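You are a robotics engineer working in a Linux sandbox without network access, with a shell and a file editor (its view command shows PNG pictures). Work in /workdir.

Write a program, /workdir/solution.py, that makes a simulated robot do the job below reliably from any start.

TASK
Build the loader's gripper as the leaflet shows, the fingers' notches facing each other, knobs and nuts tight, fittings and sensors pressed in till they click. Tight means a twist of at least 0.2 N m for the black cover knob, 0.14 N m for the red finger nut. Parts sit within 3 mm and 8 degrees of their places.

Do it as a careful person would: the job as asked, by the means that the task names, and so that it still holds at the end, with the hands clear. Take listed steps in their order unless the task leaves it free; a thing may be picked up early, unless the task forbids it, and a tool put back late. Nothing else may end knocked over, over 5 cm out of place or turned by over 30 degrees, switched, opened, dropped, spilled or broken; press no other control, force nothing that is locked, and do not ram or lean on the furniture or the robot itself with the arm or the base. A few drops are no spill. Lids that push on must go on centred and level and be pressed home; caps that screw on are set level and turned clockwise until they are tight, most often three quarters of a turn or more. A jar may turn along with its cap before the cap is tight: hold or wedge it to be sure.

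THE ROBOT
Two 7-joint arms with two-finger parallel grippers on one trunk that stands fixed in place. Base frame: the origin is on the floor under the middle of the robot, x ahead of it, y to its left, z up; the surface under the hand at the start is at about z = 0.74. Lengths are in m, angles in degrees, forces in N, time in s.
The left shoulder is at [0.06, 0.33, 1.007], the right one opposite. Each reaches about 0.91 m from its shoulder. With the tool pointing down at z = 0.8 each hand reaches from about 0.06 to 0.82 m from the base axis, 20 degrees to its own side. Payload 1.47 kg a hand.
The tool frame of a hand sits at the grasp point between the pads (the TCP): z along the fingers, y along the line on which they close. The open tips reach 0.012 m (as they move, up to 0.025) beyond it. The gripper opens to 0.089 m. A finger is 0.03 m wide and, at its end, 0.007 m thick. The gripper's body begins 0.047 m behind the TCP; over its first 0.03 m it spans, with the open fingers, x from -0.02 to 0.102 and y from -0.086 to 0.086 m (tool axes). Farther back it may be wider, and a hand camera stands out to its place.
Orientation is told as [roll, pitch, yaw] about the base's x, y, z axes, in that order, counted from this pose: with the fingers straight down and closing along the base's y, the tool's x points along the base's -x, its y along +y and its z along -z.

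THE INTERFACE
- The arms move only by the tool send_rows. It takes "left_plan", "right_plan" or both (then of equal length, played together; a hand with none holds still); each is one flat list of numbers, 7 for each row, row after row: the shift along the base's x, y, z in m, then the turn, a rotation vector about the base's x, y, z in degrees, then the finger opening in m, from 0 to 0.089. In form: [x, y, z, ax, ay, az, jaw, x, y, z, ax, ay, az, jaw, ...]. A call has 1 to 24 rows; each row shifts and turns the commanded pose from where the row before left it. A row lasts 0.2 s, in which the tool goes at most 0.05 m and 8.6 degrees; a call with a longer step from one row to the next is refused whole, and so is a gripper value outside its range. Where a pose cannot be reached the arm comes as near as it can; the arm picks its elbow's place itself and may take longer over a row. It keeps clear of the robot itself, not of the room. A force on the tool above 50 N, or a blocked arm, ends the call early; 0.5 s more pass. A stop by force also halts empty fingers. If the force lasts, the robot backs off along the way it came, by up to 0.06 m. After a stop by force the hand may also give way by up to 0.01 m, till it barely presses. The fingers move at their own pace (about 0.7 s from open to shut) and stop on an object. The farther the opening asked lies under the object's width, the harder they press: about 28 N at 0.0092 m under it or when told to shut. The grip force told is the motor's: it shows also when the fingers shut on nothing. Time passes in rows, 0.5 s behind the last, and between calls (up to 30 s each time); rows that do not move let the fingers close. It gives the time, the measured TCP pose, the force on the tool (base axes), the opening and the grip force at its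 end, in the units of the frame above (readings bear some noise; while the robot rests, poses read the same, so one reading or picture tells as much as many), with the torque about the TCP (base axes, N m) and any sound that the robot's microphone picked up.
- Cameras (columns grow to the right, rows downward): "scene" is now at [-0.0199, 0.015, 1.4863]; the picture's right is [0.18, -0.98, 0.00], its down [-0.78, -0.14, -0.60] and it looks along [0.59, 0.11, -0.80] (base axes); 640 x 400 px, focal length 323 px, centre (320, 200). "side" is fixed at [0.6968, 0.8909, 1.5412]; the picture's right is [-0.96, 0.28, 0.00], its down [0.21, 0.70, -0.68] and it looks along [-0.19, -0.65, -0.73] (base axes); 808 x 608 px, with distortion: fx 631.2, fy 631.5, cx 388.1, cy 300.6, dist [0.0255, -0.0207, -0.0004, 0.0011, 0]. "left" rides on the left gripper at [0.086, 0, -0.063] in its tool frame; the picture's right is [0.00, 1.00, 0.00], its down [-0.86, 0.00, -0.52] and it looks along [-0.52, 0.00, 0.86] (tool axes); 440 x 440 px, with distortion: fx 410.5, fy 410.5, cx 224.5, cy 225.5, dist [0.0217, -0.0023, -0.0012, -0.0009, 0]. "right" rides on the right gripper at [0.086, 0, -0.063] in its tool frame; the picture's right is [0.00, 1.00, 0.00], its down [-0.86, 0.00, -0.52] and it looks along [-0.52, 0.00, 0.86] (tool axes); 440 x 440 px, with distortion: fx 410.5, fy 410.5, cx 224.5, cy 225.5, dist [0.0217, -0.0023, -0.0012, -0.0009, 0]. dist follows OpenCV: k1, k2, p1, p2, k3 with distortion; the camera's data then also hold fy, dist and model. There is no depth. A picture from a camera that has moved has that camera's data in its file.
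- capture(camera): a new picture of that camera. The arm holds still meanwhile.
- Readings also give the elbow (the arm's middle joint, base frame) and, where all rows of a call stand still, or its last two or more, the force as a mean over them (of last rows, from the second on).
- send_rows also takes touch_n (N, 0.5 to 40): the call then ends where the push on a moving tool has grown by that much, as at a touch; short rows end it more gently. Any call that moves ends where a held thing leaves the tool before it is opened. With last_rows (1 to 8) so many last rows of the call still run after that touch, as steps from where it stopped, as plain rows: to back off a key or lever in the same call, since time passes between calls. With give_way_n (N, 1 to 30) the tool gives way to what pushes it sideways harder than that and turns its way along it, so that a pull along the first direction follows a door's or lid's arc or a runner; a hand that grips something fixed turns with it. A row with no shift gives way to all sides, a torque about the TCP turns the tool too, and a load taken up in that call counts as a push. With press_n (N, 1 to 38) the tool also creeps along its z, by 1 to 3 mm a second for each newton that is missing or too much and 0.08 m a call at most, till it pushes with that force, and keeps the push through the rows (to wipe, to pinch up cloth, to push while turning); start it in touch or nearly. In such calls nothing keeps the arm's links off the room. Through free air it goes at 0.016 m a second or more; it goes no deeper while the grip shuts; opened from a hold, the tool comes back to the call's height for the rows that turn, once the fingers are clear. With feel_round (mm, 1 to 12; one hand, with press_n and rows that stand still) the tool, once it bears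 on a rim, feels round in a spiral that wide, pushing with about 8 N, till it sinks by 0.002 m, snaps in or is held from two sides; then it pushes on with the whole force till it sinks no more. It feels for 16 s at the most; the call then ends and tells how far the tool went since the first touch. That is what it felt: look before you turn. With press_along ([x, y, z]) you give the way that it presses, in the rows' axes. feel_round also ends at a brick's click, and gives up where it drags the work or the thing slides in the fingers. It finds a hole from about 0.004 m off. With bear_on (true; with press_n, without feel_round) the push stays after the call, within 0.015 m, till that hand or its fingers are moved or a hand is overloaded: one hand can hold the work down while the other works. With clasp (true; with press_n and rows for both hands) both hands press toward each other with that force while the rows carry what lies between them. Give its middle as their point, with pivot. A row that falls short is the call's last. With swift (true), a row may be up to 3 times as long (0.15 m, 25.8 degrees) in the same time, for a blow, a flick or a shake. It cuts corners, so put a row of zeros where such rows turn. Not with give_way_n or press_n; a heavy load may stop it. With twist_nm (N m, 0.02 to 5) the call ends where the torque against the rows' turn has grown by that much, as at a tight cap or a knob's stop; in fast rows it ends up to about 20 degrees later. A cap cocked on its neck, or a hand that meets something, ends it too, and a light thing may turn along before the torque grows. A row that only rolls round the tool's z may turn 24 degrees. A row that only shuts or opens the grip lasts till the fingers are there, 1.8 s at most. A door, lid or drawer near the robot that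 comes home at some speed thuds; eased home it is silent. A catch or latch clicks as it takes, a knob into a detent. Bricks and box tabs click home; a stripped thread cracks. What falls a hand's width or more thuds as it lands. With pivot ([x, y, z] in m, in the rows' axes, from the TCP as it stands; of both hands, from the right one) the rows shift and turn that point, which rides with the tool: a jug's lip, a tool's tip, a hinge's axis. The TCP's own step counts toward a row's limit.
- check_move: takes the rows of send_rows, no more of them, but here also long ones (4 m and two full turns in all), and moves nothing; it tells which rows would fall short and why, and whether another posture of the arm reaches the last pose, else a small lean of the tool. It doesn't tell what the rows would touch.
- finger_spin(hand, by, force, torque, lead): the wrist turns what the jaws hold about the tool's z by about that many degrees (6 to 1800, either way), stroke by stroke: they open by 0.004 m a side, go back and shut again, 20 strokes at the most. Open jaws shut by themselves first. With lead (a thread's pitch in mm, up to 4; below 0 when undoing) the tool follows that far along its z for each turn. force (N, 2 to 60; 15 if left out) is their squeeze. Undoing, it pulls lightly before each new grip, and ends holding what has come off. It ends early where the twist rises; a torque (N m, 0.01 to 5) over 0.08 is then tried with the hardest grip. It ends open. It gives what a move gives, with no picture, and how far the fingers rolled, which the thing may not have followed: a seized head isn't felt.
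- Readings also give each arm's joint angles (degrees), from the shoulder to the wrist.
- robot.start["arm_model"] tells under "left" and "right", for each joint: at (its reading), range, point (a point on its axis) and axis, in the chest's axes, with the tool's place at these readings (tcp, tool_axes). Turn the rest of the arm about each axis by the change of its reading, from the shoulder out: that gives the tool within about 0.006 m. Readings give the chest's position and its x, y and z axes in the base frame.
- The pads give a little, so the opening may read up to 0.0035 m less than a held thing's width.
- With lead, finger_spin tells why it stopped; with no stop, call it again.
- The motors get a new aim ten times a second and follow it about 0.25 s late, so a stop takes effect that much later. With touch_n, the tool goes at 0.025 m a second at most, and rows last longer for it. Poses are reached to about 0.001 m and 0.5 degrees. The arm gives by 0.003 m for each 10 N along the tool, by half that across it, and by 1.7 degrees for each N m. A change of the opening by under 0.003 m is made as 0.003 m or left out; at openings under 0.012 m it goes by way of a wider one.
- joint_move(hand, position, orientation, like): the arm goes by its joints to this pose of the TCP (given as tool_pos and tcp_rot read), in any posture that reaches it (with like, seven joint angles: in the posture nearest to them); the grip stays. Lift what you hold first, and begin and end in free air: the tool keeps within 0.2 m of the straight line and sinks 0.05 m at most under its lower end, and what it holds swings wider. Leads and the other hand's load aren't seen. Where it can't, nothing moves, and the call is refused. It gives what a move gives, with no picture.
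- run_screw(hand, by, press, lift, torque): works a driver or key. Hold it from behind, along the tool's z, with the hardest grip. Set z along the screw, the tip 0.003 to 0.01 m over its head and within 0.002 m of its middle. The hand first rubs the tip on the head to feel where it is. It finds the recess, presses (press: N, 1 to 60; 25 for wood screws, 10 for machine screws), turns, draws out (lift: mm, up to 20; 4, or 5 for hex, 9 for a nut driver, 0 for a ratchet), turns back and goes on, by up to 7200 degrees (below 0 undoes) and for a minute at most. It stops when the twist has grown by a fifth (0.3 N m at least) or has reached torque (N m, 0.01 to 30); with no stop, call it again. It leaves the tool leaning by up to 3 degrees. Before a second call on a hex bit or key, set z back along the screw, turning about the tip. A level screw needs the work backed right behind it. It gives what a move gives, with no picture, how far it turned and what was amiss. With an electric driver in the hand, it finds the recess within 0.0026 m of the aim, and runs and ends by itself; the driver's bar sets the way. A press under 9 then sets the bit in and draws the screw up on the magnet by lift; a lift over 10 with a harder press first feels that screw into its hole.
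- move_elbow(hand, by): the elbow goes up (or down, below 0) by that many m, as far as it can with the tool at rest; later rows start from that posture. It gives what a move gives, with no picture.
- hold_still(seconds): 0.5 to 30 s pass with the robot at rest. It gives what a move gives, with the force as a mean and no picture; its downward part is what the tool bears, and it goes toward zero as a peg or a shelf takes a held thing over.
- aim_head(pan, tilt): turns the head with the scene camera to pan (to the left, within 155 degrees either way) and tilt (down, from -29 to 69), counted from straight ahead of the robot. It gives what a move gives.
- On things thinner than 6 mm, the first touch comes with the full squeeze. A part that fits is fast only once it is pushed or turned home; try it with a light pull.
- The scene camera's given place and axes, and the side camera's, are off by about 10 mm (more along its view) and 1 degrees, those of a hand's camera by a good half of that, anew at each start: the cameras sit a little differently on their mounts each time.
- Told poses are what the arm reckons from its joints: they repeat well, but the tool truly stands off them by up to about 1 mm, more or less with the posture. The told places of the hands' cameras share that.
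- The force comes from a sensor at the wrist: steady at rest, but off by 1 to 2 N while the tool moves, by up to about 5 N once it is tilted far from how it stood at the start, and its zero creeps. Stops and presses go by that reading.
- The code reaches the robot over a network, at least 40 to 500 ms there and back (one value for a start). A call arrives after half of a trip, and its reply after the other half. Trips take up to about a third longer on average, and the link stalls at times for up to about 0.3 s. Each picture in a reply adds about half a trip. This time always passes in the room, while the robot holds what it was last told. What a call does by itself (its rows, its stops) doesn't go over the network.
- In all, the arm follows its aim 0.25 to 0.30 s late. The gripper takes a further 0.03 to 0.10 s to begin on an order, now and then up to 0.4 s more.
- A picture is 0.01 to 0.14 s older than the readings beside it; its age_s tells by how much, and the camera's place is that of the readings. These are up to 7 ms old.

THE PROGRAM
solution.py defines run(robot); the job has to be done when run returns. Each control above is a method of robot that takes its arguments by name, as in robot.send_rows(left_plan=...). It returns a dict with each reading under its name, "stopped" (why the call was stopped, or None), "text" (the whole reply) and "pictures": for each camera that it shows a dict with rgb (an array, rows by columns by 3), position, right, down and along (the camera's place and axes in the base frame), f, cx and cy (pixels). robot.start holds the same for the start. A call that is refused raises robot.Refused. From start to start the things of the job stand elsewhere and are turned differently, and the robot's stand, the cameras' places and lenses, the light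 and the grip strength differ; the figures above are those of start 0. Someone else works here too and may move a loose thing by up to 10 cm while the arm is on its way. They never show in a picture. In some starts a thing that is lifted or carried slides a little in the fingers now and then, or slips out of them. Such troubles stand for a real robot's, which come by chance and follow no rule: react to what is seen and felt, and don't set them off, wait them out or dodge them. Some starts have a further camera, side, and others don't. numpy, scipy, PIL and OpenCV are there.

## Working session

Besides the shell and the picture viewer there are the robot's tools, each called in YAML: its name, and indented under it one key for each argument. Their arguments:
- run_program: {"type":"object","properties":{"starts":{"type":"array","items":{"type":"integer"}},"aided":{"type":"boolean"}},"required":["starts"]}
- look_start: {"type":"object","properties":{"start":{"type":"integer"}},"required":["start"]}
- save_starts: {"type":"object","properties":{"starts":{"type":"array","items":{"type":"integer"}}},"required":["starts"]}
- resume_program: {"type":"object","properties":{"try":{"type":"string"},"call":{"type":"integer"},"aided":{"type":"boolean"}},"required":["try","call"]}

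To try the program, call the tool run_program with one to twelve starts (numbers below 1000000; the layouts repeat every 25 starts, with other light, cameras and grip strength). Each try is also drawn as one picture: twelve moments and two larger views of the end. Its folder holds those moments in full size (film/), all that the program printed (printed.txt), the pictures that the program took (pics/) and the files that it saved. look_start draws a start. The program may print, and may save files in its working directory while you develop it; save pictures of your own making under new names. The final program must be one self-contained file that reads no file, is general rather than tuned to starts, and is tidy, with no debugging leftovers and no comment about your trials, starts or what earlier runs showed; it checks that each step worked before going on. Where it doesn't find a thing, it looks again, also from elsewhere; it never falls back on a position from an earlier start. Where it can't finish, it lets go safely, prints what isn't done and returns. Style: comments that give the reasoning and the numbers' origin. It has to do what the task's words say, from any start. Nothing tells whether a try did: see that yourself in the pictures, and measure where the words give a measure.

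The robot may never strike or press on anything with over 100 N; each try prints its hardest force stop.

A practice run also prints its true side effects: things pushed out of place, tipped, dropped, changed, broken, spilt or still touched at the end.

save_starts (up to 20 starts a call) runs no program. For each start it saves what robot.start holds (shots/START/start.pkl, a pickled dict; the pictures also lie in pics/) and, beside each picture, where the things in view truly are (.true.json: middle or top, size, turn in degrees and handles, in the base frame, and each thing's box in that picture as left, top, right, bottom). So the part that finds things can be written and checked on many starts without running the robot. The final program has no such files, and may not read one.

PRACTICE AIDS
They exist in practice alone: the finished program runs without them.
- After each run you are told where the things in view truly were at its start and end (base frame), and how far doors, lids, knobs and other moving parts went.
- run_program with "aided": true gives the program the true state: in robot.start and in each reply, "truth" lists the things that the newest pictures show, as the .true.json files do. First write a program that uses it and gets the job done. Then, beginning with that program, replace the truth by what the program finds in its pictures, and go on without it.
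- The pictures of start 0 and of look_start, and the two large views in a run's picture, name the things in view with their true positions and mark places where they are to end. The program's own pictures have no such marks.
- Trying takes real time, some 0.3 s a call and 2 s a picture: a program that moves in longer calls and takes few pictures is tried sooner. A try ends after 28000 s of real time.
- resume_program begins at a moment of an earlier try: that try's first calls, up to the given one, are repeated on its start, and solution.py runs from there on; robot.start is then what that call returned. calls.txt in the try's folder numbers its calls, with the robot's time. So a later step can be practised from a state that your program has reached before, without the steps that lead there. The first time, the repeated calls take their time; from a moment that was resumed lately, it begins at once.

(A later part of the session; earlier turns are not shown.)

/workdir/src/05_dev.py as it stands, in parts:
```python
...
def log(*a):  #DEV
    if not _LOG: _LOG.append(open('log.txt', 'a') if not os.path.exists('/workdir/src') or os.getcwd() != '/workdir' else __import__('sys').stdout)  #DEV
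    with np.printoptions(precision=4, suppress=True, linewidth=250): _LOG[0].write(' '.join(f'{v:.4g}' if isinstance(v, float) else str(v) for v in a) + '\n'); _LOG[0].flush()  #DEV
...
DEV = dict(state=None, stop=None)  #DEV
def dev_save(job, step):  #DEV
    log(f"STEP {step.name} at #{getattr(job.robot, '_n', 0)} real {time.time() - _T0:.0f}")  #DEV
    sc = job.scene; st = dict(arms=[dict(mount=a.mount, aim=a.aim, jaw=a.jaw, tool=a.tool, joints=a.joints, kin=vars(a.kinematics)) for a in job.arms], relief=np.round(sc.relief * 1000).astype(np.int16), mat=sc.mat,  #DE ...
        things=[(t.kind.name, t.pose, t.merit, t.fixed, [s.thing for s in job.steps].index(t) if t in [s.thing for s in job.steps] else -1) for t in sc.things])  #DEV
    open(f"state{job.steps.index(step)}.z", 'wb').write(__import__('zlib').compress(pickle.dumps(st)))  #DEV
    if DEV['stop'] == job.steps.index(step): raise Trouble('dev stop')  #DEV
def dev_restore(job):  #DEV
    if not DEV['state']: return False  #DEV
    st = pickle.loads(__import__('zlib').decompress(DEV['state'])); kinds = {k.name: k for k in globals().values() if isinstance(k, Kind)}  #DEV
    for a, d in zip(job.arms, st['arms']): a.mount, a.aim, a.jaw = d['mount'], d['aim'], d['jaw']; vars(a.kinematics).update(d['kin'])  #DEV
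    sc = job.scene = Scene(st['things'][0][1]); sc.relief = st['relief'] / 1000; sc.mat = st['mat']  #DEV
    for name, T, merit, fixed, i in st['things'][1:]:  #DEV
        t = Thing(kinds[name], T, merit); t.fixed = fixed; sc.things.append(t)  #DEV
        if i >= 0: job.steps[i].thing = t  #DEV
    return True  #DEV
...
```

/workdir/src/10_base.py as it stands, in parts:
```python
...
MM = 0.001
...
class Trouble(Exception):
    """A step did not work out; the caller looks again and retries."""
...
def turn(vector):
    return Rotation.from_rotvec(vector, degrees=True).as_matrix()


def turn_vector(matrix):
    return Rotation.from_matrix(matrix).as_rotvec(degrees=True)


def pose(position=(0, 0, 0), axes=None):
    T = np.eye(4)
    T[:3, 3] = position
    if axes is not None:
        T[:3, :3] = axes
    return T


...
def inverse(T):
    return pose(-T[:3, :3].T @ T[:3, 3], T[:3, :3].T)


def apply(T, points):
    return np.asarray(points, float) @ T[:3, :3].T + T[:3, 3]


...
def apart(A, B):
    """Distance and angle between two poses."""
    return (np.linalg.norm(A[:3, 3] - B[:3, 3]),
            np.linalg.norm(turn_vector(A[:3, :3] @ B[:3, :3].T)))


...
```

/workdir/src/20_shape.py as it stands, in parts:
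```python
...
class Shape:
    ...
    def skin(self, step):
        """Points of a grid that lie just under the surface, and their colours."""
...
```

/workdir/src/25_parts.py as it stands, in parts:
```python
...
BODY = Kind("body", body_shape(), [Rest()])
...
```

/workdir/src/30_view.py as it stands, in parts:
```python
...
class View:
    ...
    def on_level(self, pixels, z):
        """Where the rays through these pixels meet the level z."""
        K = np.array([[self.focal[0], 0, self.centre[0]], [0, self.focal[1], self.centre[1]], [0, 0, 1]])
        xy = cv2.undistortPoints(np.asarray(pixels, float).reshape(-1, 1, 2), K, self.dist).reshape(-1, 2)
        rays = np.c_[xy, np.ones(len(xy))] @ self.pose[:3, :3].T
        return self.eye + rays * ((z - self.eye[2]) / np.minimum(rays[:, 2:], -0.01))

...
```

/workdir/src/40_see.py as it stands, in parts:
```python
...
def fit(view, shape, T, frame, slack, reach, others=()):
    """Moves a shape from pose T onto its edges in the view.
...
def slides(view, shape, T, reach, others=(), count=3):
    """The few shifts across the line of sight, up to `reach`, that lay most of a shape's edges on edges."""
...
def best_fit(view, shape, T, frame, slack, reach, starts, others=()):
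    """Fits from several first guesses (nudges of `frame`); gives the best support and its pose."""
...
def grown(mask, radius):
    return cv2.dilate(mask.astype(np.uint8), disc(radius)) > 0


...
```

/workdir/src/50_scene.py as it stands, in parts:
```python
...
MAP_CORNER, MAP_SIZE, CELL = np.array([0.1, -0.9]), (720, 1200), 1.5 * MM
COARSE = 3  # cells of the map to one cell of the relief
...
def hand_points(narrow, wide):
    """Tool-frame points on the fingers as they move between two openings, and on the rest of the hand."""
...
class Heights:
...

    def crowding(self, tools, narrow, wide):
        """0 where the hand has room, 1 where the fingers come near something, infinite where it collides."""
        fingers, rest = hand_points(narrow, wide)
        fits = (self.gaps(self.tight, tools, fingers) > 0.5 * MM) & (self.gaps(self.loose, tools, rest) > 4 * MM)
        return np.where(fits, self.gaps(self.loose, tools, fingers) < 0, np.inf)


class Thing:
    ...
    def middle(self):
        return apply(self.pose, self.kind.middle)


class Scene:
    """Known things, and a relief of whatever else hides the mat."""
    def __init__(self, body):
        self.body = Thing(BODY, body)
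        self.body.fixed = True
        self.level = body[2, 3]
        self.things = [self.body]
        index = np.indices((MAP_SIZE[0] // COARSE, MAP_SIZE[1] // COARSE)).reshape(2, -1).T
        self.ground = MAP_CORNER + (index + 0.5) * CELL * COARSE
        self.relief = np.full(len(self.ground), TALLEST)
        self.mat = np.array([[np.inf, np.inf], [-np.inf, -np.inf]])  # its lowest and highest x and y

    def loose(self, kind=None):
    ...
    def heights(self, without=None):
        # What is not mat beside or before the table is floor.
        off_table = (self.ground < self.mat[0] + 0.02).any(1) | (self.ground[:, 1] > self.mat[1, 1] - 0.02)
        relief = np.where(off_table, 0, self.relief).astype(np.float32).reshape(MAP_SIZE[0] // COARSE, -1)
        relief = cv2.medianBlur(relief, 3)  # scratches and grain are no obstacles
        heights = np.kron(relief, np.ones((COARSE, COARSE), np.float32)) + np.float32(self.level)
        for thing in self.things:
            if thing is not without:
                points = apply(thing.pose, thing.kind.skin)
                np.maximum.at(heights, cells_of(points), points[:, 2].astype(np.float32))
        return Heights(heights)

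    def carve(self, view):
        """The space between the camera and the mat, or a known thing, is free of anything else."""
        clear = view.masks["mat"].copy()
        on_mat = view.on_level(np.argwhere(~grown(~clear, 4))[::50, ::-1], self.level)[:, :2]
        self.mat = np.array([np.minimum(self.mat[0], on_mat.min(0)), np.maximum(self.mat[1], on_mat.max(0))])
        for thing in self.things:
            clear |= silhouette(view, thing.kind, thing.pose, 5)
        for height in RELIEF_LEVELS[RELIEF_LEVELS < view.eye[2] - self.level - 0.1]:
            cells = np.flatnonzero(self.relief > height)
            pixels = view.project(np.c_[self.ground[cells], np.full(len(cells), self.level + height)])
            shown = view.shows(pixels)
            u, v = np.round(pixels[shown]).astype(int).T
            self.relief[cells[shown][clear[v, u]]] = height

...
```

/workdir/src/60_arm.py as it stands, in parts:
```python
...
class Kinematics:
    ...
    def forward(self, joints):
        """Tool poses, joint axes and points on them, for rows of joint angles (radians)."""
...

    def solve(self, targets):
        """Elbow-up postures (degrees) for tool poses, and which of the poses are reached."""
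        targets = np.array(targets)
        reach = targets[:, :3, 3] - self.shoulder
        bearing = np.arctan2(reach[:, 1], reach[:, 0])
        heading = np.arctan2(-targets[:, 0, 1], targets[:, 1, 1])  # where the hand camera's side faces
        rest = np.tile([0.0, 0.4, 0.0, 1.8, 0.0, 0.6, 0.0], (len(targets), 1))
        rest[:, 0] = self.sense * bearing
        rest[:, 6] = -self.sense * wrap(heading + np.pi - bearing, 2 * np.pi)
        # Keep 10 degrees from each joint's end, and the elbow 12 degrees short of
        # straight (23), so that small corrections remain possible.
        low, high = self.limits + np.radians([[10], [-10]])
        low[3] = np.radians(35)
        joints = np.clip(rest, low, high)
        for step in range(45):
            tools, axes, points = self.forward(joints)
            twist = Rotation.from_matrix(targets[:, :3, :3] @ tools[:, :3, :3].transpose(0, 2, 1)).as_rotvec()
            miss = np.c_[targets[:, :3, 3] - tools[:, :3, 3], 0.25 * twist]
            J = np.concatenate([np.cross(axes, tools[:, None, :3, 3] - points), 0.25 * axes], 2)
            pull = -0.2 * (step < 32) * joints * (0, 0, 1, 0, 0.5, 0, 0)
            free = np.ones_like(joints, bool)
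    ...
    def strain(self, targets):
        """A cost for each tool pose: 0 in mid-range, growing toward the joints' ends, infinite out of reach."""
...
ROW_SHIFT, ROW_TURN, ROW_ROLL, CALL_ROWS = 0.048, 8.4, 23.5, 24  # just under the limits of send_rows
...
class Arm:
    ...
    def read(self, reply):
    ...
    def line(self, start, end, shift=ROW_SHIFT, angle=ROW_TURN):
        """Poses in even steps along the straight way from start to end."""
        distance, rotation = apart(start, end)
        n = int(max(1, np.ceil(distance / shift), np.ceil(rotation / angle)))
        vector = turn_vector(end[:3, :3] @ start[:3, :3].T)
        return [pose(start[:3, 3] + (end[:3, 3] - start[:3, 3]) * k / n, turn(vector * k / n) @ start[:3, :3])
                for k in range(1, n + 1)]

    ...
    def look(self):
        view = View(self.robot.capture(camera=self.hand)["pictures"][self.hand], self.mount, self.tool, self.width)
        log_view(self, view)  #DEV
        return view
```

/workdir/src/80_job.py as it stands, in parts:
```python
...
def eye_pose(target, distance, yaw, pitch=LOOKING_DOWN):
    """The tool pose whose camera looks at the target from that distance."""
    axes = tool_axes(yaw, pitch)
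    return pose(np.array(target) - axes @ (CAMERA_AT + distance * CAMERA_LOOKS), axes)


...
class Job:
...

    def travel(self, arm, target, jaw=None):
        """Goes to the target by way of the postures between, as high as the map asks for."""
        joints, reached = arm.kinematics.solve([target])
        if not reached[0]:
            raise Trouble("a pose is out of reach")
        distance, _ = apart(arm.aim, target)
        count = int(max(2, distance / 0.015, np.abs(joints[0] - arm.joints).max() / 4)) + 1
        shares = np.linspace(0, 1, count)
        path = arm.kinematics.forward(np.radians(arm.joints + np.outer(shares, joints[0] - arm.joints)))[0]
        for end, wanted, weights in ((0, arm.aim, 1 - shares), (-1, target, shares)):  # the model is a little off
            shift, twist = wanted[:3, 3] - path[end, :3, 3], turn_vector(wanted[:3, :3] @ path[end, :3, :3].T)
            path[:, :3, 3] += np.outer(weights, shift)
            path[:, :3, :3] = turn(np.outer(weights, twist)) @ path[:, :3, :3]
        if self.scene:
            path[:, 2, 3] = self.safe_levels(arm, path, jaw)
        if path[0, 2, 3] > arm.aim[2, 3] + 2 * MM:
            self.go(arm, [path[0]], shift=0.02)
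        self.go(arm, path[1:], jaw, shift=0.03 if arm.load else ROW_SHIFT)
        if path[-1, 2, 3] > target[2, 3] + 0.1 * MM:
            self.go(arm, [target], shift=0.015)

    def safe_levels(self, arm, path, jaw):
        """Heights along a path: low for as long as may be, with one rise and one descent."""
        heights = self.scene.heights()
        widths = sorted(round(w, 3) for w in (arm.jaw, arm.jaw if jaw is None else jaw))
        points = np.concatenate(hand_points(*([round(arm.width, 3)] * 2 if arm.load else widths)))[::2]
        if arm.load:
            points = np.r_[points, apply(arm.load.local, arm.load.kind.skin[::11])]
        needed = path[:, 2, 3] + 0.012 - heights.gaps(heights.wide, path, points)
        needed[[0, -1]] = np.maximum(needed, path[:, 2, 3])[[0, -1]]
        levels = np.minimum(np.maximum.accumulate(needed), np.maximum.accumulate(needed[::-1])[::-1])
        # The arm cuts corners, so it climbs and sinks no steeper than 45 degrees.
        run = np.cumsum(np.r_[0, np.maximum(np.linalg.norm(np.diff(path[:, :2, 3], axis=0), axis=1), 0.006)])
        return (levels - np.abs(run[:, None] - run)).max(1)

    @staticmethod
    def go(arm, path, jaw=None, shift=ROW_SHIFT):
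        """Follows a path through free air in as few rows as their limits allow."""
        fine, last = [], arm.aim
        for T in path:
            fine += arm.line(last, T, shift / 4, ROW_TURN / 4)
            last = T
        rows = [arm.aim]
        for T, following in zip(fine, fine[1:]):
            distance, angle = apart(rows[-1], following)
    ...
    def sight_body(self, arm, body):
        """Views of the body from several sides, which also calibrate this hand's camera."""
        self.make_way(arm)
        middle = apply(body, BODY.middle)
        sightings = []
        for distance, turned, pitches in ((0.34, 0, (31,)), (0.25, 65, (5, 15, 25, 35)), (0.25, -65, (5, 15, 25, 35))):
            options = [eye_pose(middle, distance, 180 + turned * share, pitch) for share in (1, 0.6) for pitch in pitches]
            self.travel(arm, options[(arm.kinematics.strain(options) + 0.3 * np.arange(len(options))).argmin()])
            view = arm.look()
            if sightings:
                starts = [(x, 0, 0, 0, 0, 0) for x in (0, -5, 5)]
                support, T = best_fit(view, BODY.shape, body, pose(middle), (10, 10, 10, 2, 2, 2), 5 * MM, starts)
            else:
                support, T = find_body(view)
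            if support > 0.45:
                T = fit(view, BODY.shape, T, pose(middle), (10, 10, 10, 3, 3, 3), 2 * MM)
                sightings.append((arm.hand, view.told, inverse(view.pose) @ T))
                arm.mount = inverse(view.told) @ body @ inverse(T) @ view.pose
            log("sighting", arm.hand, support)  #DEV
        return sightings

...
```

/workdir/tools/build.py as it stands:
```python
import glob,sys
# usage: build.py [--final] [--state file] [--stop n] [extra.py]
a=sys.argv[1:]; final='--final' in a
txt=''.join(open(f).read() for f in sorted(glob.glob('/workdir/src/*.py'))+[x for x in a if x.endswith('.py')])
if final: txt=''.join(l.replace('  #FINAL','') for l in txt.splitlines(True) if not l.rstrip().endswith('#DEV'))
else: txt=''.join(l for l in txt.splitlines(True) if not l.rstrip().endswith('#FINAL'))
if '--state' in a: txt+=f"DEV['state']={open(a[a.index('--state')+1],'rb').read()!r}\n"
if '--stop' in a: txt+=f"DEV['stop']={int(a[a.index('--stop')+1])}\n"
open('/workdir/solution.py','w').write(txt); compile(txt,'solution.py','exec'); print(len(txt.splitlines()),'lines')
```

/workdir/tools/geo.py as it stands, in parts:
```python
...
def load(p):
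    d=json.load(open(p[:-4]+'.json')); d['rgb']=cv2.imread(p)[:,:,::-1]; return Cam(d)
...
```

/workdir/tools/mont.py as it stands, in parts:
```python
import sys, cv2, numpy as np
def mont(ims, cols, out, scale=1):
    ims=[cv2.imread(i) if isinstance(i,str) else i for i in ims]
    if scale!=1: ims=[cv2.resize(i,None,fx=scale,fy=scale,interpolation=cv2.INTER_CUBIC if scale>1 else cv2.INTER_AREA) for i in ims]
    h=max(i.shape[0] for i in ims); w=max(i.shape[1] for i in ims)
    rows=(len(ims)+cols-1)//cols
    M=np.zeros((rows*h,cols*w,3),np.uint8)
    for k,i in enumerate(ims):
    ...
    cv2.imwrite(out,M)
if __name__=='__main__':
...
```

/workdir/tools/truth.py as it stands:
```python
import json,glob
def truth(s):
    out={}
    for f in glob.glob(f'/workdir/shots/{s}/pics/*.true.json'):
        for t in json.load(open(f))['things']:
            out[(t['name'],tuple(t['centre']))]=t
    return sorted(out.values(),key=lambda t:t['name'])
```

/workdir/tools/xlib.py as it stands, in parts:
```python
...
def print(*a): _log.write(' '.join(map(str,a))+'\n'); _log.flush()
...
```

```bash
cd /workdir && python3 - <<'EOF'
p='src/80_job.py'; s=open(p).read()
a=s.index('    def travel(self'); b=s.index('    @staticmethod\n    def go(')
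s=s[:a]+'''    def travel(self, arm, target, jaw=None):
        """Goes to the target by way of the postures between, as high as the map asks for."""
        joints, reached = arm.kinematics.solve([target])
        if not reached[0]:
            raise Trouble("a pose is out of reach")
        distance, _ = apart(arm.aim, target)
        count = int(max(2, distance / 0.012, np.abs(joints[0] - arm.joints).max() / 4)) + 1
        shares = np.linspace(0, 1, count)
        path = arm.kinematics.forward(np.radians(arm.joints + np.outer(shares, joints[0] - arm.joints)))[0]
        for end, wanted, weights in ((0, arm.aim, 1 - shares), (-1, target, shares)):  # the model is a little off
            shift, twist = wanted[:3, 3] - path[end, :3, 3], turn_vector(wanted[:3, :3] @ path[end, :3, :3].T)
            path[:, :3, 3] += np.outer(weights, shift)
            path[:, :3, :3] = turn(np.outer(weights, twist)) @ path[:, :3, :3]
        if self.scene:
            path = self.clear_path(arm, path, jaw)
        if path[0, 2, 3] > arm.aim[2, 3] + 2 * MM:
            self.go(arm, [path[0]], shift=0.02)
        self.go(arm, path[1:], jaw, shift=0.03 if arm.load else ROW_SHIFT)
        if path[-1, 2, 3] > target[2, 3] + 0.1 * MM:
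            self.go(arm, [target], shift=0.015)

    def clear_path(self, arm, path, jaw):
        """Lifts a path over what is in its way. Tall things stand at the back, where the arm
        cannot reach over them, so there the path draws back toward the robot instead."""
        heights = self.scene.heights()
        widths = sorted(round(w, 3) for w in (arm.jaw, arm.jaw if jaw is None else jaw))
        points = np.concatenate(hand_points(*([round(arm.width, 3)] * 2 if arm.load else widths)))[::2]
        if arm.load:
            points = np.r_[points, apply(arm.load.local, arm.load.kind.skin[::11])]
        best = (np.inf, None)
        for back, aside in [(0, 0), *itertools.product((0.05, 0.11, 0.2), (0, 0.5, -0.5))]:
            detour = path.copy()
            detour[:, :2, 3] += np.outer(np.clip(path[:, 0, 3] - 0.55, 0, back), (-1, aside))
            detour = np.array([path[0], *arm.line(path[0], detour[0], 0.012), *detour[1:],
                               *arm.line(detour[-1], path[-1], 0.012)])
            detour[:, 2, 3] = heights.safe_levels(detour, points)
            climb = detour[:, 2, 3].max() - path[[0, -1], 2, 3].max()
            if climb + back < best[0] and arm.kinematics.solve(detour[::2], spare=0)[1].all():
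                best = (climb + back, detour)
            if best[0] < 0.07:
                break
        if best[1] is None:
            raise Trouble("there is no clear way")
        return best[1]

'''+s[b:]
a=s.index('        for distance, turned, pitches in ((0.34'); b=s.index('        return sightings')
s=s[:a]+'''        for distance, way in ((0.34, 0), (0.25, 1), (0.25, -1)):
            ways = np.array(list(itertools.product((65, 45, 25), (5, 15, 25, 35, 45))))
            options = [eye_pose(middle, distance, 180 + way * turned, pitch) for turned, pitch in ways]
            costs = arm.kinematics.strain(options) + (ways @ (-1, 1) / 25 if way else np.abs(ways[:, 1] - 30) / 10)
            if not np.isfinite(costs.min()):
                continue
            self.travel(arm, options[costs.argmin()])
            view = arm.look()
            starts = [(*shift / MM, 0, 0, 0) for shift in slides(view, BODY.shape, body, 0.028)]
            support, T = best_fit(view, BODY.shape, body, pose(middle), (10, 10, 10, 2, 2, 2), 3 * MM, starts)
            if support > 0.55:
                T = fit(view, BODY.shape, T, pose(middle), (10, 10, 10, 3, 3, 3), 2 * MM)
                sightings.append((arm.hand, view.told, inverse(view.pose) @ T))
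            log("sighting", arm.hand, support)  #DEV
        if len(sightings) < 2:
            raise Trouble(f"the {arm.hand} camera does not make out the body")
'''+s[b:]
open(p,'w').write(s)
p='src/50_scene.py'; s=open(p).read()
s=s.replace('''    def crowding(self''','''    def safe_levels(self, path, points):
        """Heights along a path of tool poses that keep the points 12 mm over everything."""
        moves = np.linalg.norm(np.diff(path[:, :2, 3], axis=0), axis=1)
        swings = 0.1 * np.linalg.norm(np.diff(path[:, :3, 0], axis=0), axis=1)  # of the camera, 0.1 m out
        run = np.cumsum(np.r_[0, moves + swings])
        # The ends may lie close beside something tall, which the arm then need not rise over.
        at_ends = np.minimum(run, run[-1] - run) < 0.03
        gaps = self.gaps(self.wide, path, points)
        gaps[at_ends] = np.maximum(gaps[at_ends], self.gaps(self.tight, path[at_ends], points) - 0.05)
        needed = path[:, 2, 3] + 0.012 - gaps
        needed[[0, -1]] = np.maximum(needed, path[:, 2, 3])[[0, -1]]
        # One rise and one descent; the arm cuts corners, so neither is steeper than 45 degrees.
        levels = np.minimum(np.maximum.accumulate(needed), np.maximum.accumulate(needed[::-1])[::-1])
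        return (levels - np.abs(run[:, None] - run)).max(1)

    def crowding(self''')
open(p,'w').write(s)
p='src/60_arm.py'; s=open(p).read()
s=s.replace('''    def solve(self, targets):
        """Elbow-up postures (degrees) for tool poses, and which of the poses are reached."""''','''    def solve(self, targets, spare=7):
        """Elbow-up postures (degrees) for tool poses, and which of the poses are reached.

        Each joint keeps `spare` degrees more from its ends, so that corrections remain possible.
        """''')
s=s.replace('''        # Keep 10 degrees from each joint's end, and the elbow 12 degrees short of
        # straight (23), so that small corrections remain possible.
        low, high = self.limits + np.radians([[10], [-10]])
        low[3] = np.radians(35)''','''        low, high = self.limits + np.radians(3 + spare) * np.array([[1], [-1]])
        low[3] = np.radians(28 + spare)  # at 23 the elbow is straight''')
open(p,'w').write(s)
EOF
python3 tools/build.py --stop 0
```

```text
1733 lines
```

run_program:
  starts: [0,1,2,5,6,7,21,24]

```text
start 0: the program ran to its end; ended at 99 s after 40 calls; force stops 0; side effects: none; picture: runs/010_start0/film.png
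truly, at the start (base frame, m): brass pinion middle [0.397, 0.164, 0.754], turned -151.0 degrees; slotted cover middle [0.666, 0.477, 0.757], turned -81.0 degrees; rack slide middle [0.422, 0.56, 0.767], turned 14.0 degrees; blue riser block middle [0.708, 0.131, 0.746], turned 164.0 degrees; notched finger middle [0.432, 0.309, 0.747], turned 8.0 degrees; rack slide middle [0.554, 0.594, 0.767], turned -180.0 degrees; blue riser block middle [0.842, -0.212, 0.746], turned -115.0 degrees; notched finger middle [0.551, -0.307, 0.747], turned -112.0 degrees; black cover knob middle [0.413, 0.458, 0.748], turned -86.0 degrees; red finger nut middle [0.365, -0.057, 0.748], turned 44.0 degrees; brass air fitting middle [0.695, 0.313, 0.748], turned 27.0 degrees; orange jaw sensor middle [0.467, 0.173, 0.748], turned 57.0 degrees; black cover knob middle [0.383, 0.226, 0.748], turned -36.0 degrees; red finger nut middle [0.547, -0.16, 0.748], turned 23.0 degrees; brass air fitting middle [0.757, 0.082, 0.748], turned -164.0 degrees; orange jaw sensor middle [0.591, -0.047, 0.748], turned -92.0 degrees
truly, at the end (base frame, m): brass pinion middle [0.397, 0.164, 0.754], turned -151.0 degrees; slotted cover middle [0.666, 0.477, 0.757], turned -81.0 degrees; rack slide middle [0.422, 0.56, 0.767], turned 14.0 degrees; blue riser block middle [0.708, 0.131, 0.746], turned 164.0 degrees; notched finger middle [0.432, 0.309, 0.747], turned 8.0 degrees; rack slide middle [0.554, 0.594, 0.767], turned -180.0 degrees; blue riser block middle [0.842, -0.212, 0.746], turned -115.0 degrees; notched finger middle [0.551, -0.307, 0.747], turned -112.0 degrees; black cover knob middle [0.413, 0.458, 0.748], turned -86.0 degrees; red finger nut middle [0.365, -0.057, 0.748], turned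 44.0 degrees; brass air fitting middle [0.695, 0.313, 0.748], turned 27.0 degrees; orange jaw sensor middle [0.467, 0.173, 0.748], turned 57.0 degrees; black cover knob middle [0.383, 0.226, 0.748], turned -36.0 degrees; red finger nut middle [0.547, -0.16, 0.748], turned 23.0 degrees; brass air fitting middle [0.757, 0.082, 0.748], turned -164.0 degrees; orange jaw sensor middle [0.591, -0.047, 0.748], turned -92.0 degrees
dev stop

start 1: the program ran to its end; ended at 94 s after 40 calls; force stops 0; side effects: none; picture: runs/010_start1/film.png
truly, at the start (base frame, m): brass pinion middle [0.691, -0.054, 0.754], turned 49.0 degrees; slotted cover middle [0.705, 0.227, 0.757], turned -81.0 degrees; rack slide middle [0.435, 0.022, 0.767], turned 13.0 degrees; blue riser block middle [0.776, -0.085, 0.746], turned 70.0 degrees; notched finger middle [0.767, -0.144, 0.747], turned 21.0 degrees; rack slide middle [0.532, 0.254, 0.767], turned -54.0 degrees; blue riser block middle [0.498, -0.064, 0.746], turned 48.0 degrees; notched finger middle [0.564, -0.327, 0.747], turned -159.0 degrees; black cover knob middle [0.391, 0.14, 0.748], turned -133.0 degrees; red finger nut middle [0.442, -0.119, 0.748], turned 84.0 degrees; brass air fitting middle [0.541, -0.244, 0.748], turned -142.0 degrees; orange jaw sensor middle [0.447, -0.292, 0.748], turned 55.0 degrees; black cover knob middle [0.692, 0.07, 0.748], turned 96.0 degrees; red finger nut middle [0.699, -0.118, 0.748], turned 154.0 degrees; brass air fitting middle [0.638, -0.306, 0.748], turned 31.0 degrees; orange jaw sensor middle [0.494, -0.12, 0.748], turned 162.0 degrees
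truly, at the end (base frame, m): brass pinion middle [0.691, -0.054, 0.754], turned 49.0 degrees; slotted cover middle [0.705, 0.227, 0.757], turned -81.0 degrees; rack slide middle [0.435, 0.022, 0.767], turned 13.0 degrees; blue riser block middle [0.776, -0.085, 0.746], turned 70.0 degrees; notched finger middle [0.767, -0.144, 0.747], turned 21.0 degrees; rack slide middle [0.532, 0.254, 0.767], turned -54.0 degrees; blue riser block middle [0.498, -0.064, 0.746], turned 48.0 degrees; notched finger middle [0.564, -0.327, 0.747], turned -159.0 degrees; black cover knob middle [0.391, 0.14, 0.748], turned -133.0 degrees; red finger nut middle [0.442, -0.119, 0.748], turned 84.0 degrees; brass air fitting middle [0.541, -0.244, 0.748], turned -142.0 degrees; orange jaw sensor middle [0.447, -0.292, 0.748], turned 55.0 degrees; black cover knob middle [0.692, 0.07, 0.748], turned 96.0 degrees; red finger nut middle [0.699, -0.118, 0.748], turned 154.0 degrees; brass air fitting middle [0.638, -0.306, 0.748], turned 31.0 degrees; orange jaw sensor middle [0.494, -0.12, 0.748], turned 162.0 degrees
dev stop

start 2: the program ran to its end; ended at 102 s after 40 calls; force stops 0; side effects: none; picture: runs/010_start2/film.png
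truly, at the start (base frame, m): brass pinion middle [0.744, -0.091, 0.754], turned -17.0 degrees; slotted cover middle [0.681, 0.398, 0.757], turned -95.0 degrees; rack slide middle [0.556, 0.344, 0.767], turned -32.0 degrees; blue riser block middle [0.492, 0.019, 0.746], turned -76.0 degrees; notched finger middle [0.596, -0.309, 0.747], turned -138.0 degrees; rack slide middle [0.731, 0.146, 0.767], turned -85.0 degrees; blue riser block middle [0.448, -0.158, 0.746], turned 146.0 degrees; notched finger middle [0.4, 0.052, 0.747], turned -116.0 degrees; black cover knob middle [0.454, 0.432, 0.748], turned 1.0 degrees; red finger nut middle [0.765, -0.148, 0.748], turned -65.0 degrees; brass air fitting middle [0.4, -0.263, 0.748], turned -71.0 degrees; orange jaw sensor middle [0.513, -0.158, 0.748], turned -171.0 degrees; black cover knob middle [0.462, 0.486, 0.748], turned -122.0 degrees; red finger nut middle [0.685, -0.041, 0.748], turned 180.0 degrees; brass air fitting middle [0.829, -0.364, 0.748], turned -2.0 degrees; orange jaw sensor middle [0.503, -0.276, 0.748], turned 112.0 degrees
truly, at the end (base frame, m): brass pinion middle [0.744, -0.091, 0.754], turned -17.0 degrees; slotted cover middle [0.681, 0.398, 0.757], turned -95.0 degrees; rack slide middle [0.556, 0.344, 0.767], turned -32.0 degrees; blue riser block middle [0.492, 0.019, 0.746], turned -76.0 degrees; notched finger middle [0.596, -0.309, 0.747], turned -138.0 degrees; rack slide middle [0.731, 0.146, 0.767], turned -85.0 degrees; blue riser block middle [0.448, -0.158, 0.746], turned 146.0 degrees; notched finger middle [0.4, 0.052, 0.747], turned -116.0 degrees; black cover knob middle [0.454, 0.432, 0.748], turned 1.0 degrees; red finger nut middle [0.765, -0.148, 0.748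], turned -65.0 degrees; brass air fitting middle [0.4, -0.263, 0.748], turned -71.0 degrees; orange jaw sensor middle [0.513, -0.158, 0.748], turned -171.0 degrees; black cover knob middle [0.462, 0.486, 0.748], turned -122.0 degrees; red finger nut middle [0.685, -0.041, 0.748], turned 180.0 degrees; brass air fitting middle [0.829, -0.364, 0.748], turned -2.0 degrees; orange jaw sensor middle [0.503, -0.276, 0.748], turned 112.0 degrees
dev stop

start 5: the program ran to its end; ended at 91 s after 40 calls; force stops 0; side effects: none; picture: runs/010_start5/film.png
truly, at the start (base frame, m): brass pinion middle [0.517, -0.069, 0.754], turned -94.0 degrees; slotted cover middle [0.717, 0.233, 0.757], turned -88.0 degrees; rack slide middle [0.391, -0.025, 0.767], turned 19.0 degrees; blue riser block middle [0.49, -0.115, 0.746], turned 122.0 degrees; notched finger middle [0.411, -0.146, 0.747], turned -65.0 degrees; rack slide middle [0.847, 0.218, 0.767], turned -95.0 degrees; blue riser block middle [0.624, -0.239, 0.746], turned -88.0 degrees; notched finger middle [0.429, -0.253, 0.747], turned 119.0 degrees; black cover knob middle [0.62, 0.31, 0.748], turned 129.0 degrees; red finger nut middle [0.71, -0.154, 0.748], turned -58.0 degrees; brass air fitting middle [0.41, -0.418, 0.748], turned -80.0 degrees; orange jaw sensor middle [0.733, -0.459, 0.748], turned -27.0 degrees; black cover knob middle [0.73, 0.043, 0.748], turned -11.0 degrees; red finger nut middle [0.492, -0.235, 0.748], turned 49.0 degrees; brass air fitting middle [0.741, -0.025, 0.748], turned -66.0 degrees; orange jaw sensor middle [0.583, -0.322, 0.748], turned 28.0 degrees
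truly, at the end (base frame, m): brass pinion middle [0.517, -0.069, 0.754], turned -94.0 degrees; slotted cover middle [0.717, 0.233, 0.757], turned -88.0 degrees; rack slide middle [0.391, -0.025, 0.767], turned 19.0 degrees; blue riser block middle [0.49, -0.115, 0.746], turned 122.0 degrees; notched finger middle [0.411, -0.146, 0.747], turned -65.0 degrees; rack slide middle [0.847, 0.218, 0.767], turned -95.0 degrees; blue riser block middle [0.624, -0.239, 0.746], turned -88.0 degrees; notched finger middle [0.429, -0.253, 0.747], turned 119.0 degrees; black cover knob middle [0.62, 0.31, 0.748], turned 129.0 degrees; red finger nut middle [0.71, -0.154, 0.748], turned -58.0 degrees; brass air fitting middle [0.41, -0.418, 0.748], turned -80.0 degrees; orange jaw sensor middle [0.733, -0.459, 0.748], turned -27.0 degrees; black cover knob middle [0.73, 0.043, 0.748], turned -11.0 degrees; red finger nut middle [0.492, -0.235, 0.748], turned 49.0 degrees; brass air fitting middle [0.741, -0.025, 0.748], turned -66.0 degrees; orange jaw sensor middle [0.583, -0.322, 0.748], turned 28.0 degrees
dev stop

start 6: the program ran to its end; ended at 91 s after 40 calls; force stops 0; side effects: none; picture: runs/010_start6/film.png
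truly, at the start (base frame, m): brass pinion middle [0.735, 0.012, 0.754], turned -10.0 degrees; slotted cover middle [0.712, 0.391, 0.757], turned -95.0 degrees; rack slide middle [0.449, 0.171, 0.767], turned 12.0 degrees; blue riser block middle [0.714, 0.155, 0.746], turned -70.0 degrees; notched finger middle [0.555, -0.166, 0.747], turned 154.0 degrees; rack slide middle [0.542, 0.347, 0.767], turned -84.0 degrees; blue riser block middle [0.615, -0.293, 0.746], turned -73.0 degrees; notched finger middle [0.723, -0.378, 0.747], turned -125.0 degrees; black cover knob middle [0.491, 0.505, 0.748], turned 136.0 degrees; red finger nut middle [0.541, -0.262, 0.748], turned 60.0 degrees; brass air fitting middle [0.827, -0.111, 0.748], turned -145.0 degrees; orange jaw sensor middle [0.502, 0.014, 0.748], turned -162.0 degrees; black cover knob middle [0.434, 0.357, 0.748], turned 117.0 degrees; red finger nut middle [0.42, -0.026, 0.748], turned 128.0 degrees; brass air fitting middle [0.398, -0.31, 0.748], turned 6.0 degrees; orange jaw sensor middle [0.562, -0.322, 0.748], turned -82.0 degrees
truly, at the end (base frame, m): brass pinion middle [0.735, 0.012, 0.754], turned -10.0 degrees; slotted cover middle [0.712, 0.391, 0.757], turned -95.0 degrees; rack slide middle [0.449, 0.171, 0.767], turned 12.0 degrees; blue riser block middle [0.714, 0.155, 0.746], turned -70.0 degrees; notched finger middle [0.555, -0.166, 0.747], turned 154.0 degrees; rack slide middle [0.542, 0.347, 0.767], turned -84.0 degrees; blue riser block middle [0.615, -0.293, 0.746], turned -73.0 degrees; notched finger middle [0.723, -0.378, 0.747], turned -125.0 degrees; black cover knob middle [0.491, 0.505, 0.748], turned 136.0 degrees; red finger nut middle [0.541, -0.262, 0.748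], turned 60.0 degrees; brass air fitting middle [0.827, -0.111, 0.748], turned -145.0 degrees; orange jaw sensor middle [0.502, 0.014, 0.748], turned -162.0 degrees; black cover knob middle [0.434, 0.357, 0.748], turned 117.0 degrees; red finger nut middle [0.42, -0.026, 0.748], turned 128.0 degrees; brass air fitting middle [0.398, -0.31, 0.748], turned 6.0 degrees; orange jaw sensor middle [0.562, -0.322, 0.748], turned -82.0 degrees
dev stop

start 7: the program ran to its end; ended at 93 s after 40 calls; force stops 0; side effects: none; picture: runs/010_start7/film.png
truly, at the start (base frame, m): brass pinion middle [0.562, 0.212, 0.754], turned -166.0 degrees; slotted cover middle [0.705, 0.249, 0.757], turned -106.0 degrees; rack slide middle [0.725, 0.068, 0.767], turned -161.0 degrees; blue riser block middle [0.796, -0.325, 0.746], turned -149.0 degrees; notched finger middle [0.49, -0.027, 0.747], turned -134.0 degrees; rack slide middle [0.477, 0.184, 0.767], turned 71.0 degrees; blue riser block middle [0.475, -0.493, 0.746], turned -174.0 degrees; notched finger middle [0.548, -0.305, 0.747], turned -5.0 degrees; black cover knob middle [0.589, 0.355, 0.748], turned -19.0 degrees; red finger nut middle [0.756, -0.128, 0.748], turned 78.0 degrees; brass air fitting middle [0.622, -0.26, 0.748], turned 155.0 degrees; orange jaw sensor middle [0.718, -0.037, 0.748], turned -155.0 degrees; black cover knob middle [0.409, 0.286, 0.748], turned 92.0 degrees; red finger nut middle [0.72, -0.19, 0.748], turned -170.0 degrees; brass air fitting middle [0.478, -0.092, 0.748], turned 21.0 degrees; orange jaw sensor middle [0.37, -0.255, 0.748], turned 144.0 degrees
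truly, at the end (base frame, m): brass pinion middle [0.562, 0.212, 0.754], turned -166.0 degrees; slotted cover middle [0.705, 0.249, 0.757], turned -106.0 degrees; rack slide middle [0.725, 0.068, 0.767], turned -161.0 degrees; blue riser block middle [0.796, -0.325, 0.746], turned -149.0 degrees; notched finger middle [0.49, -0.027, 0.747], turned -134.0 degrees; rack slide middle [0.477, 0.184, 0.767], turned 71.0 degrees; blue riser block middle [0.475, -0.493, 0.746], turned -174.0 degrees; notched finger middle [0.548, -0.305, 0.747], turned -5.0 degrees; black cover knob middle [0.589, 0.355, 0.748], turned -19.0 degrees; red finger nut middle [0.756, -0.128, 0.748], turned 78.0 degrees; brass air fitting middle [0.622, -0.26, 0.748], turned 155.0 degrees; orange jaw sensor middle [0.718, -0.037, 0.748], turned -155.0 degrees; black cover knob middle [0.409, 0.286, 0.748], turned 92.0 degrees; red finger nut middle [0.72, -0.19, 0.748], turned -170.0 degrees; brass air fitting middle [0.478, -0.092, 0.748], turned 21.0 degrees; orange jaw sensor middle [0.37, -0.255, 0.748], turned 144.0 degrees
dev stop

start 21: the program ran to its end; ended at 89 s after 40 calls; force stops 0; side effects: none; picture: runs/010_start21/film.png
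truly, at the start (base frame, m): brass pinion middle [0.708, 0.172, 0.754], turned 147.0 degrees; slotted cover middle [0.711, 0.368, 0.757], turned -82.0 degrees; rack slide middle [0.467, 0.172, 0.767], turned 125.0 degrees; blue riser block middle [0.753, 0.09, 0.746], turned 97.0 degrees; notched finger middle [0.54, -0.213, 0.747], turned 21.0 degrees; rack slide middle [0.475, 0.438, 0.767], turned 147.0 degrees; blue riser block middle [0.783, -0.22, 0.746], turned -55.0 degrees; notched finger middle [0.42, 0.016, 0.747], turned 32.0 degrees; black cover knob middle [0.509, 0.007, 0.748], turned -124.0 degrees; red finger nut middle [0.731, -0.327, 0.748], turned -138.0 degrees; brass air fitting middle [0.623, -0.255, 0.748], turned 67.0 degrees; orange jaw sensor middle [0.612, -0.092, 0.748], turned 88.0 degrees; black cover knob middle [0.47, 0.328, 0.748], turned 152.0 degrees; red finger nut middle [0.755, -0.15, 0.748], turned 66.0 degrees; brass air fitting middle [0.554, -0.099, 0.748], turned -30.0 degrees; orange jaw sensor middle [0.719, 0.129, 0.749], turned 38.0 degrees
truly, at the end (base frame, m): brass pinion middle [0.708, 0.172, 0.754], turned 147.0 degrees; slotted cover middle [0.711, 0.368, 0.757], turned -82.0 degrees; rack slide middle [0.467, 0.172, 0.767], turned 125.0 degrees; blue riser block middle [0.753, 0.09, 0.746], turned 97.0 degrees; notched finger middle [0.54, -0.213, 0.747], turned 21.0 degrees; rack slide middle [0.475, 0.438, 0.767], turned 147.0 degrees; blue riser block middle [0.783, -0.22, 0.746], turned -55.0 degrees; notched finger middle [0.42, 0.016, 0.747], turned 32.0 degrees; black cover knob middle [0.509, 0.007, 0.748], turned -124.0 degrees; red finger nut middle [0.731, -0.327, 0.748], turned -138.0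 degrees; brass air fitting middle [0.623, -0.255, 0.748], turned 67.0 degrees; orange jaw sensor middle [0.612, -0.092, 0.748], turned 88.0 degrees; black cover knob middle [0.47, 0.328, 0.748], turned 152.0 degrees; red finger nut middle [0.755, -0.15, 0.748], turned 66.0 degrees; brass air fitting middle [0.554, -0.099, 0.748], turned -30.0 degrees; orange jaw sensor middle [0.719, 0.129, 0.749], turned 38.0 degrees
dev stop

start 24: the program ran to its end; ended at 102 s after 40 calls; force stops 0; side effects: none; picture: runs/010_start24/film.png
truly, at the start (base frame, m): brass pinion middle [0.464, 0.125, 0.754], turned -27.0 degrees; slotted cover middle [0.69, 0.373, 0.757], turned -74.0 degrees; rack slide middle [0.661, 0.17, 0.767], turned -41.0 degrees; blue riser block middle [0.893, -0.333, 0.746], turned -138.0 degrees; notched finger middle [0.567, -0.232, 0.747], turned -160.0 degrees; rack slide middle [0.436, 0.224, 0.767], turned 135.0 degrees; blue riser block middle [0.789, -0.323, 0.746], turned -9.0 degrees; notched finger middle [0.426, 0.017, 0.747], turned 24.0 degrees; black cover knob middle [0.557, 0.319, 0.748], turned -71.0 degrees; red finger nut middle [0.428, -0.048, 0.748], turned 161.0 degrees; brass air fitting middle [0.616, -0.364, 0.748], turned 62.0 degrees; orange jaw sensor middle [0.492, -0.134, 0.748], turned 121.0 degrees; black cover knob middle [0.378, 0.335, 0.748], turned 154.0 degrees; red finger nut middle [0.701, -0.423, 0.748], turned 112.0 degrees; brass air fitting middle [0.527, -0.024, 0.748], turned -44.0 degrees; orange jaw sensor middle [0.564, -0.097, 0.751], turned -66.0 degrees
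truly, at the end (base frame, m): brass pinion middle [0.464, 0.125, 0.754], turned -27.0 degrees; slotted cover middle [0.69, 0.373, 0.757], turned -74.0 degrees; rack slide middle [0.661, 0.17, 0.767], turned -41.0 degrees; blue riser block middle [0.893, -0.333, 0.746], turned -138.0 degrees; notched finger middle [0.567, -0.232, 0.747], turned -160.0 degrees; rack slide middle [0.436, 0.224, 0.767], turned 135.0 degrees; blue riser block middle [0.789, -0.323, 0.746], turned -9.0 degrees; notched finger middle [0.426, 0.017, 0.747], turned 24.0 degrees; black cover knob middle [0.557, 0.319, 0.748], turned -71.0 degrees; red finger nut middle [0.428, -0.048, 0.748], turned 161.0 degrees; brass air fitting middle [0.616, -0.364, 0.748], turned 62.0 degrees; orange jaw sensor middle [0.492, -0.134, 0.748], turned 121.0 degrees; black cover knob middle [0.378, 0.335, 0.748], turned 154.0 degrees; red finger nut middle [0.701, -0.423, 0.748], turned 112.0 degrees; brass air fitting middle [0.527, -0.024, 0.748], turned -44.0 degrees; orange jaw sensor middle [0.564, -0.097, 0.751], turned -66.0 degrees
dev stop
```

```bash
cd /workdir && cat >> tools/dev.py <<'EOF'
def load_state(f):
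    st=pickle.loads(__import__('zlib').decompress(open(f,'rb').read())); kinds={k.name:k for k in globals().values() if isinstance(k,Kind)}
    sc=Scene(st['things'][0][1]); sc.relief=st['relief']/1000; sc.mat=st['mat']
    for name,T,merit,fixed,i in st['things'][1:]:
        t=Thing(kinds[name],T,merit); t.fixed=fixed; t.step=i; sc.things.append(t)
    return sc,st
NAMES={'brass pinion':'pinion','slotted cover':'cover','rack slide':'rack','blue riser block':'riser','notched finger':'notched finger','black cover knob':'knob','red finger nut':'nut','brass air fitting':'fitting','orange jaw sensor':'sensor'}
EOF
cat > /tmp/t2.py <<'EOF'
exec(open('/workdir/tools/dev.py').read())
from truth import truth
ims=[]
for s in (0,1,2,5,6,7,21,24):
    d=f'runs/010_start{s}'; sc,st=load_state(d+'/state0.z'); tr=truth(s); errs=[]
    for t in sc.things:
        c=[np.linalg.norm(t.middle[:2]-x['centre'][:2]) for x in tr if NAMES.get(x['name'])==t.kind.name]
        if c: errs.append((round(min(c)*1000,1),t.kind.name))
    L=open(d+'/log.txt').read()
    print(s,len(sc.things),sorted(errs)[-3:],'minmerit',round(min(t.merit for t in sc.things),2),[l.split()[-1] for l in L.split('\n') if l.startswith('sighting')],L.split('rms')[1].split('\n')[0])
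    h=sc.heights().tight-sc.level; ims.append(cv2.resize(cv2.applyColorMap((np.sqrt(np.clip(h,0,.29)/.29)*255).astype(np.uint8),cv2.COLORMAP_JET)[::-1,::-1],None,fx=.4,fy=.4))
cv2.imwrite('v/a.png',np.vstack([np.hstack(ims[i:i+2]) for i in (0,2,4,6)]))
EOF
python3 /tmp/t2.py
```

```text
0 18 [(np.float64(1.1), 'notched finger'), (np.float64(1.2), 'riser'), (np.float64(1.4), 'nut')] minmerit 0.49 ['0.868', '0.8388', '0.9046', '0.888', '0.8236', '0.8222']  [0.2346 0.2586 0.2994 0.1791 0.1236 0.1569]
1 18 [(np.float64(1.2), 'knob'), (np.float64(1.2), 'rack'), (np.float64(1.3), 'notched finger')] minmerit 0.51 ['0.8741', '0.83', '0.8186', '0.831', '0.7754', '0.7778']  [0.1916 0.2426 0.2353 0.2344 0.2383 0.2243]
2 18 [(np.float64(1.5), 'sensor'), (np.float64(1.6), 'fitting'), (np.float64(1.6), 'sensor')] minmerit 0.43 ['0.7874', '0.7315', '0.731', '0.8489', '0.8029', '0.7964']  [0.1811 0.1626 0.2503 0.2073 0.2351 0.1837]
5 18 [(np.float64(1.7), 'notched finger'), (np.float64(1.7), 'notched finger'), (np.float64(1.7), 'riser')] minmerit 0.48 ['0.8909', '0.8319', '0.8464', '0.888', '0.8172', '0.8531']  [0.0991 0.3169 0.3096 0.2332 0.3602 0.2428]
6 18 [(np.float64(1.9), 'nut'), (np.float64(1.9), 'rack'), (np.float64(2.2), 'knob')] minmerit 0.5 ['0.8358', '0.8111', '0.8136', '0.9082', '0.8284', '0.8408']  [0.2529 0.1638 0.2123 0.3084 0.2789 0.1631]
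7 18 [(np.float64(1.1), 'cover'), (np.float64(1.2), 'rack'), (np.float64(1.4), 'rack')] minmerit 0.38 ['0.8634', '0.7904', '0.7862', '0.8387', '0.7561', '0.758']  [0.1638 0.1502 0.1712 0.1078 0.3435 0.2478]
21 18 [(np.float64(2.0), 'sensor'), (np.float64(2.1), 'sensor'), (np.float64(2.3), 'fitting')] minmerit 0.46 ['0.8987', '0.8558', '0.8145', '0.8063', '0.7435', '0.7118']  [0.2401 0.243  0.3415 0.3973 0.2992 0.2589]
24 18 [(np.float64(1.1), 'cover'), (np.float64(1.5), 'knob'), (np.float64(2.2), 'sensor')] minmerit 0.35 ['0.8512', '0.816', '0.8077', '0.8685', '0.8264', '0.8178']  [0.2246 0.1842 0.197  0.2945 0.2344 0.2817]
```

View /workdir/v/a.png

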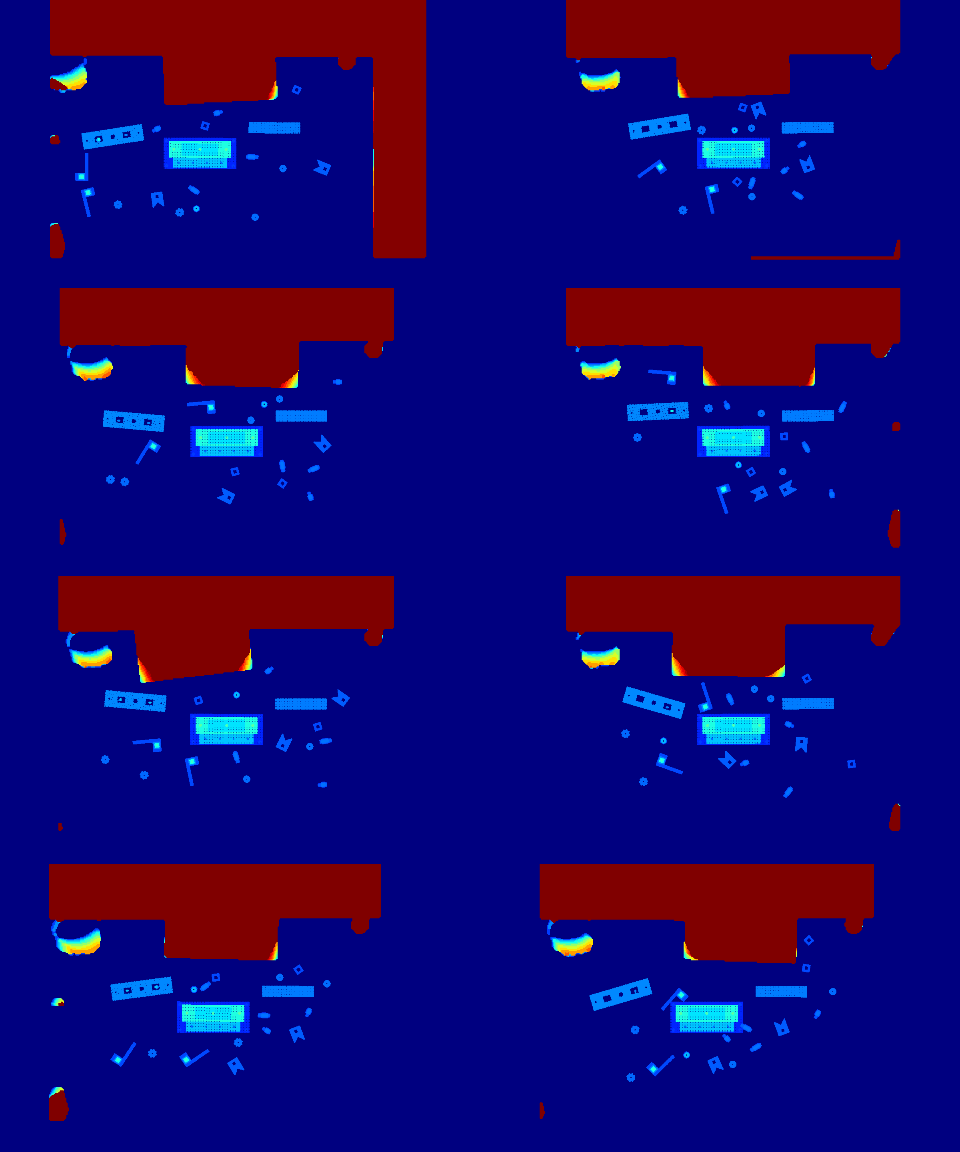

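```bash
cd /workdir && python3 - <<'EOF'
p='src/50_scene.py'; s=open(p).read()
a=s.index('        # What is not mat beside'); b=s.index('        heights = np.kron')
s=s[:a]+'''        relief = self.relief.astype(np.float32).reshape(MAP_SIZE[0] // COARSE, -1)
        relief = cv2.medianBlur(relief, 3)  # scratches and grain are no obstacles
        ahead, aside = np.moveaxis(self.ground.reshape(*relief.shape, 2) - self.body.pose[:2, 3], -1, 0)
        # Tall things stand in a row behind the body. What hides the mat elsewhere is a part
        # (55 mm at the most), or lies past the table's edge.
        relief[ahead < 0.11] = relief[ahead < 0.11].clip(0, 0.055)
        # The leaflet, straight behind the body, leans back by 0.14 m over its height of 0.28 m.
        foot = np.maximum.accumulate(np.where(relief == 0, ahead, -1), 0)
        slope = ndimage.maximum_filter1d(0.005 + 2.2 * (ahead - foot), 13, 1)
        behind = (ahead >= 0.11) & (np.abs(aside) < 0.35)
        relief[behind] = np.minimum(relief, np.maximum(slope, 0.03))[behind]
'''+s[b:]
s=s.replace('''        self.mat = np.array([[np.inf, np.inf], [-np.inf, -np.inf]])  # its lowest and highest x and y
''','')
s=s.replace('''        on_mat = view.on_level(np.argwhere(~grown(~clear, 4))[::50, ::-1], self.level)[:, :2]
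        self.mat = np.array([np.minimum(self.mat[0], on_mat.min(0)), np.maximum(self.mat[1], on_mat.max(0))])
''','')
open(p,'w').write(s)
p='src/05_dev.py'; s=open(p).read()
s=s.replace(' mat=sc.mat,','').replace("; sc.mat = st['mat']",'')
open(p,'w').write(s)
p='tools/dev.py'; s=open(p).read()
s=s.replace("; sc.mat=st['mat']",'')
open(p,'w').write(s)
EOF
python3 tools/build.py --stop 4
```

```text
1737 lines
```

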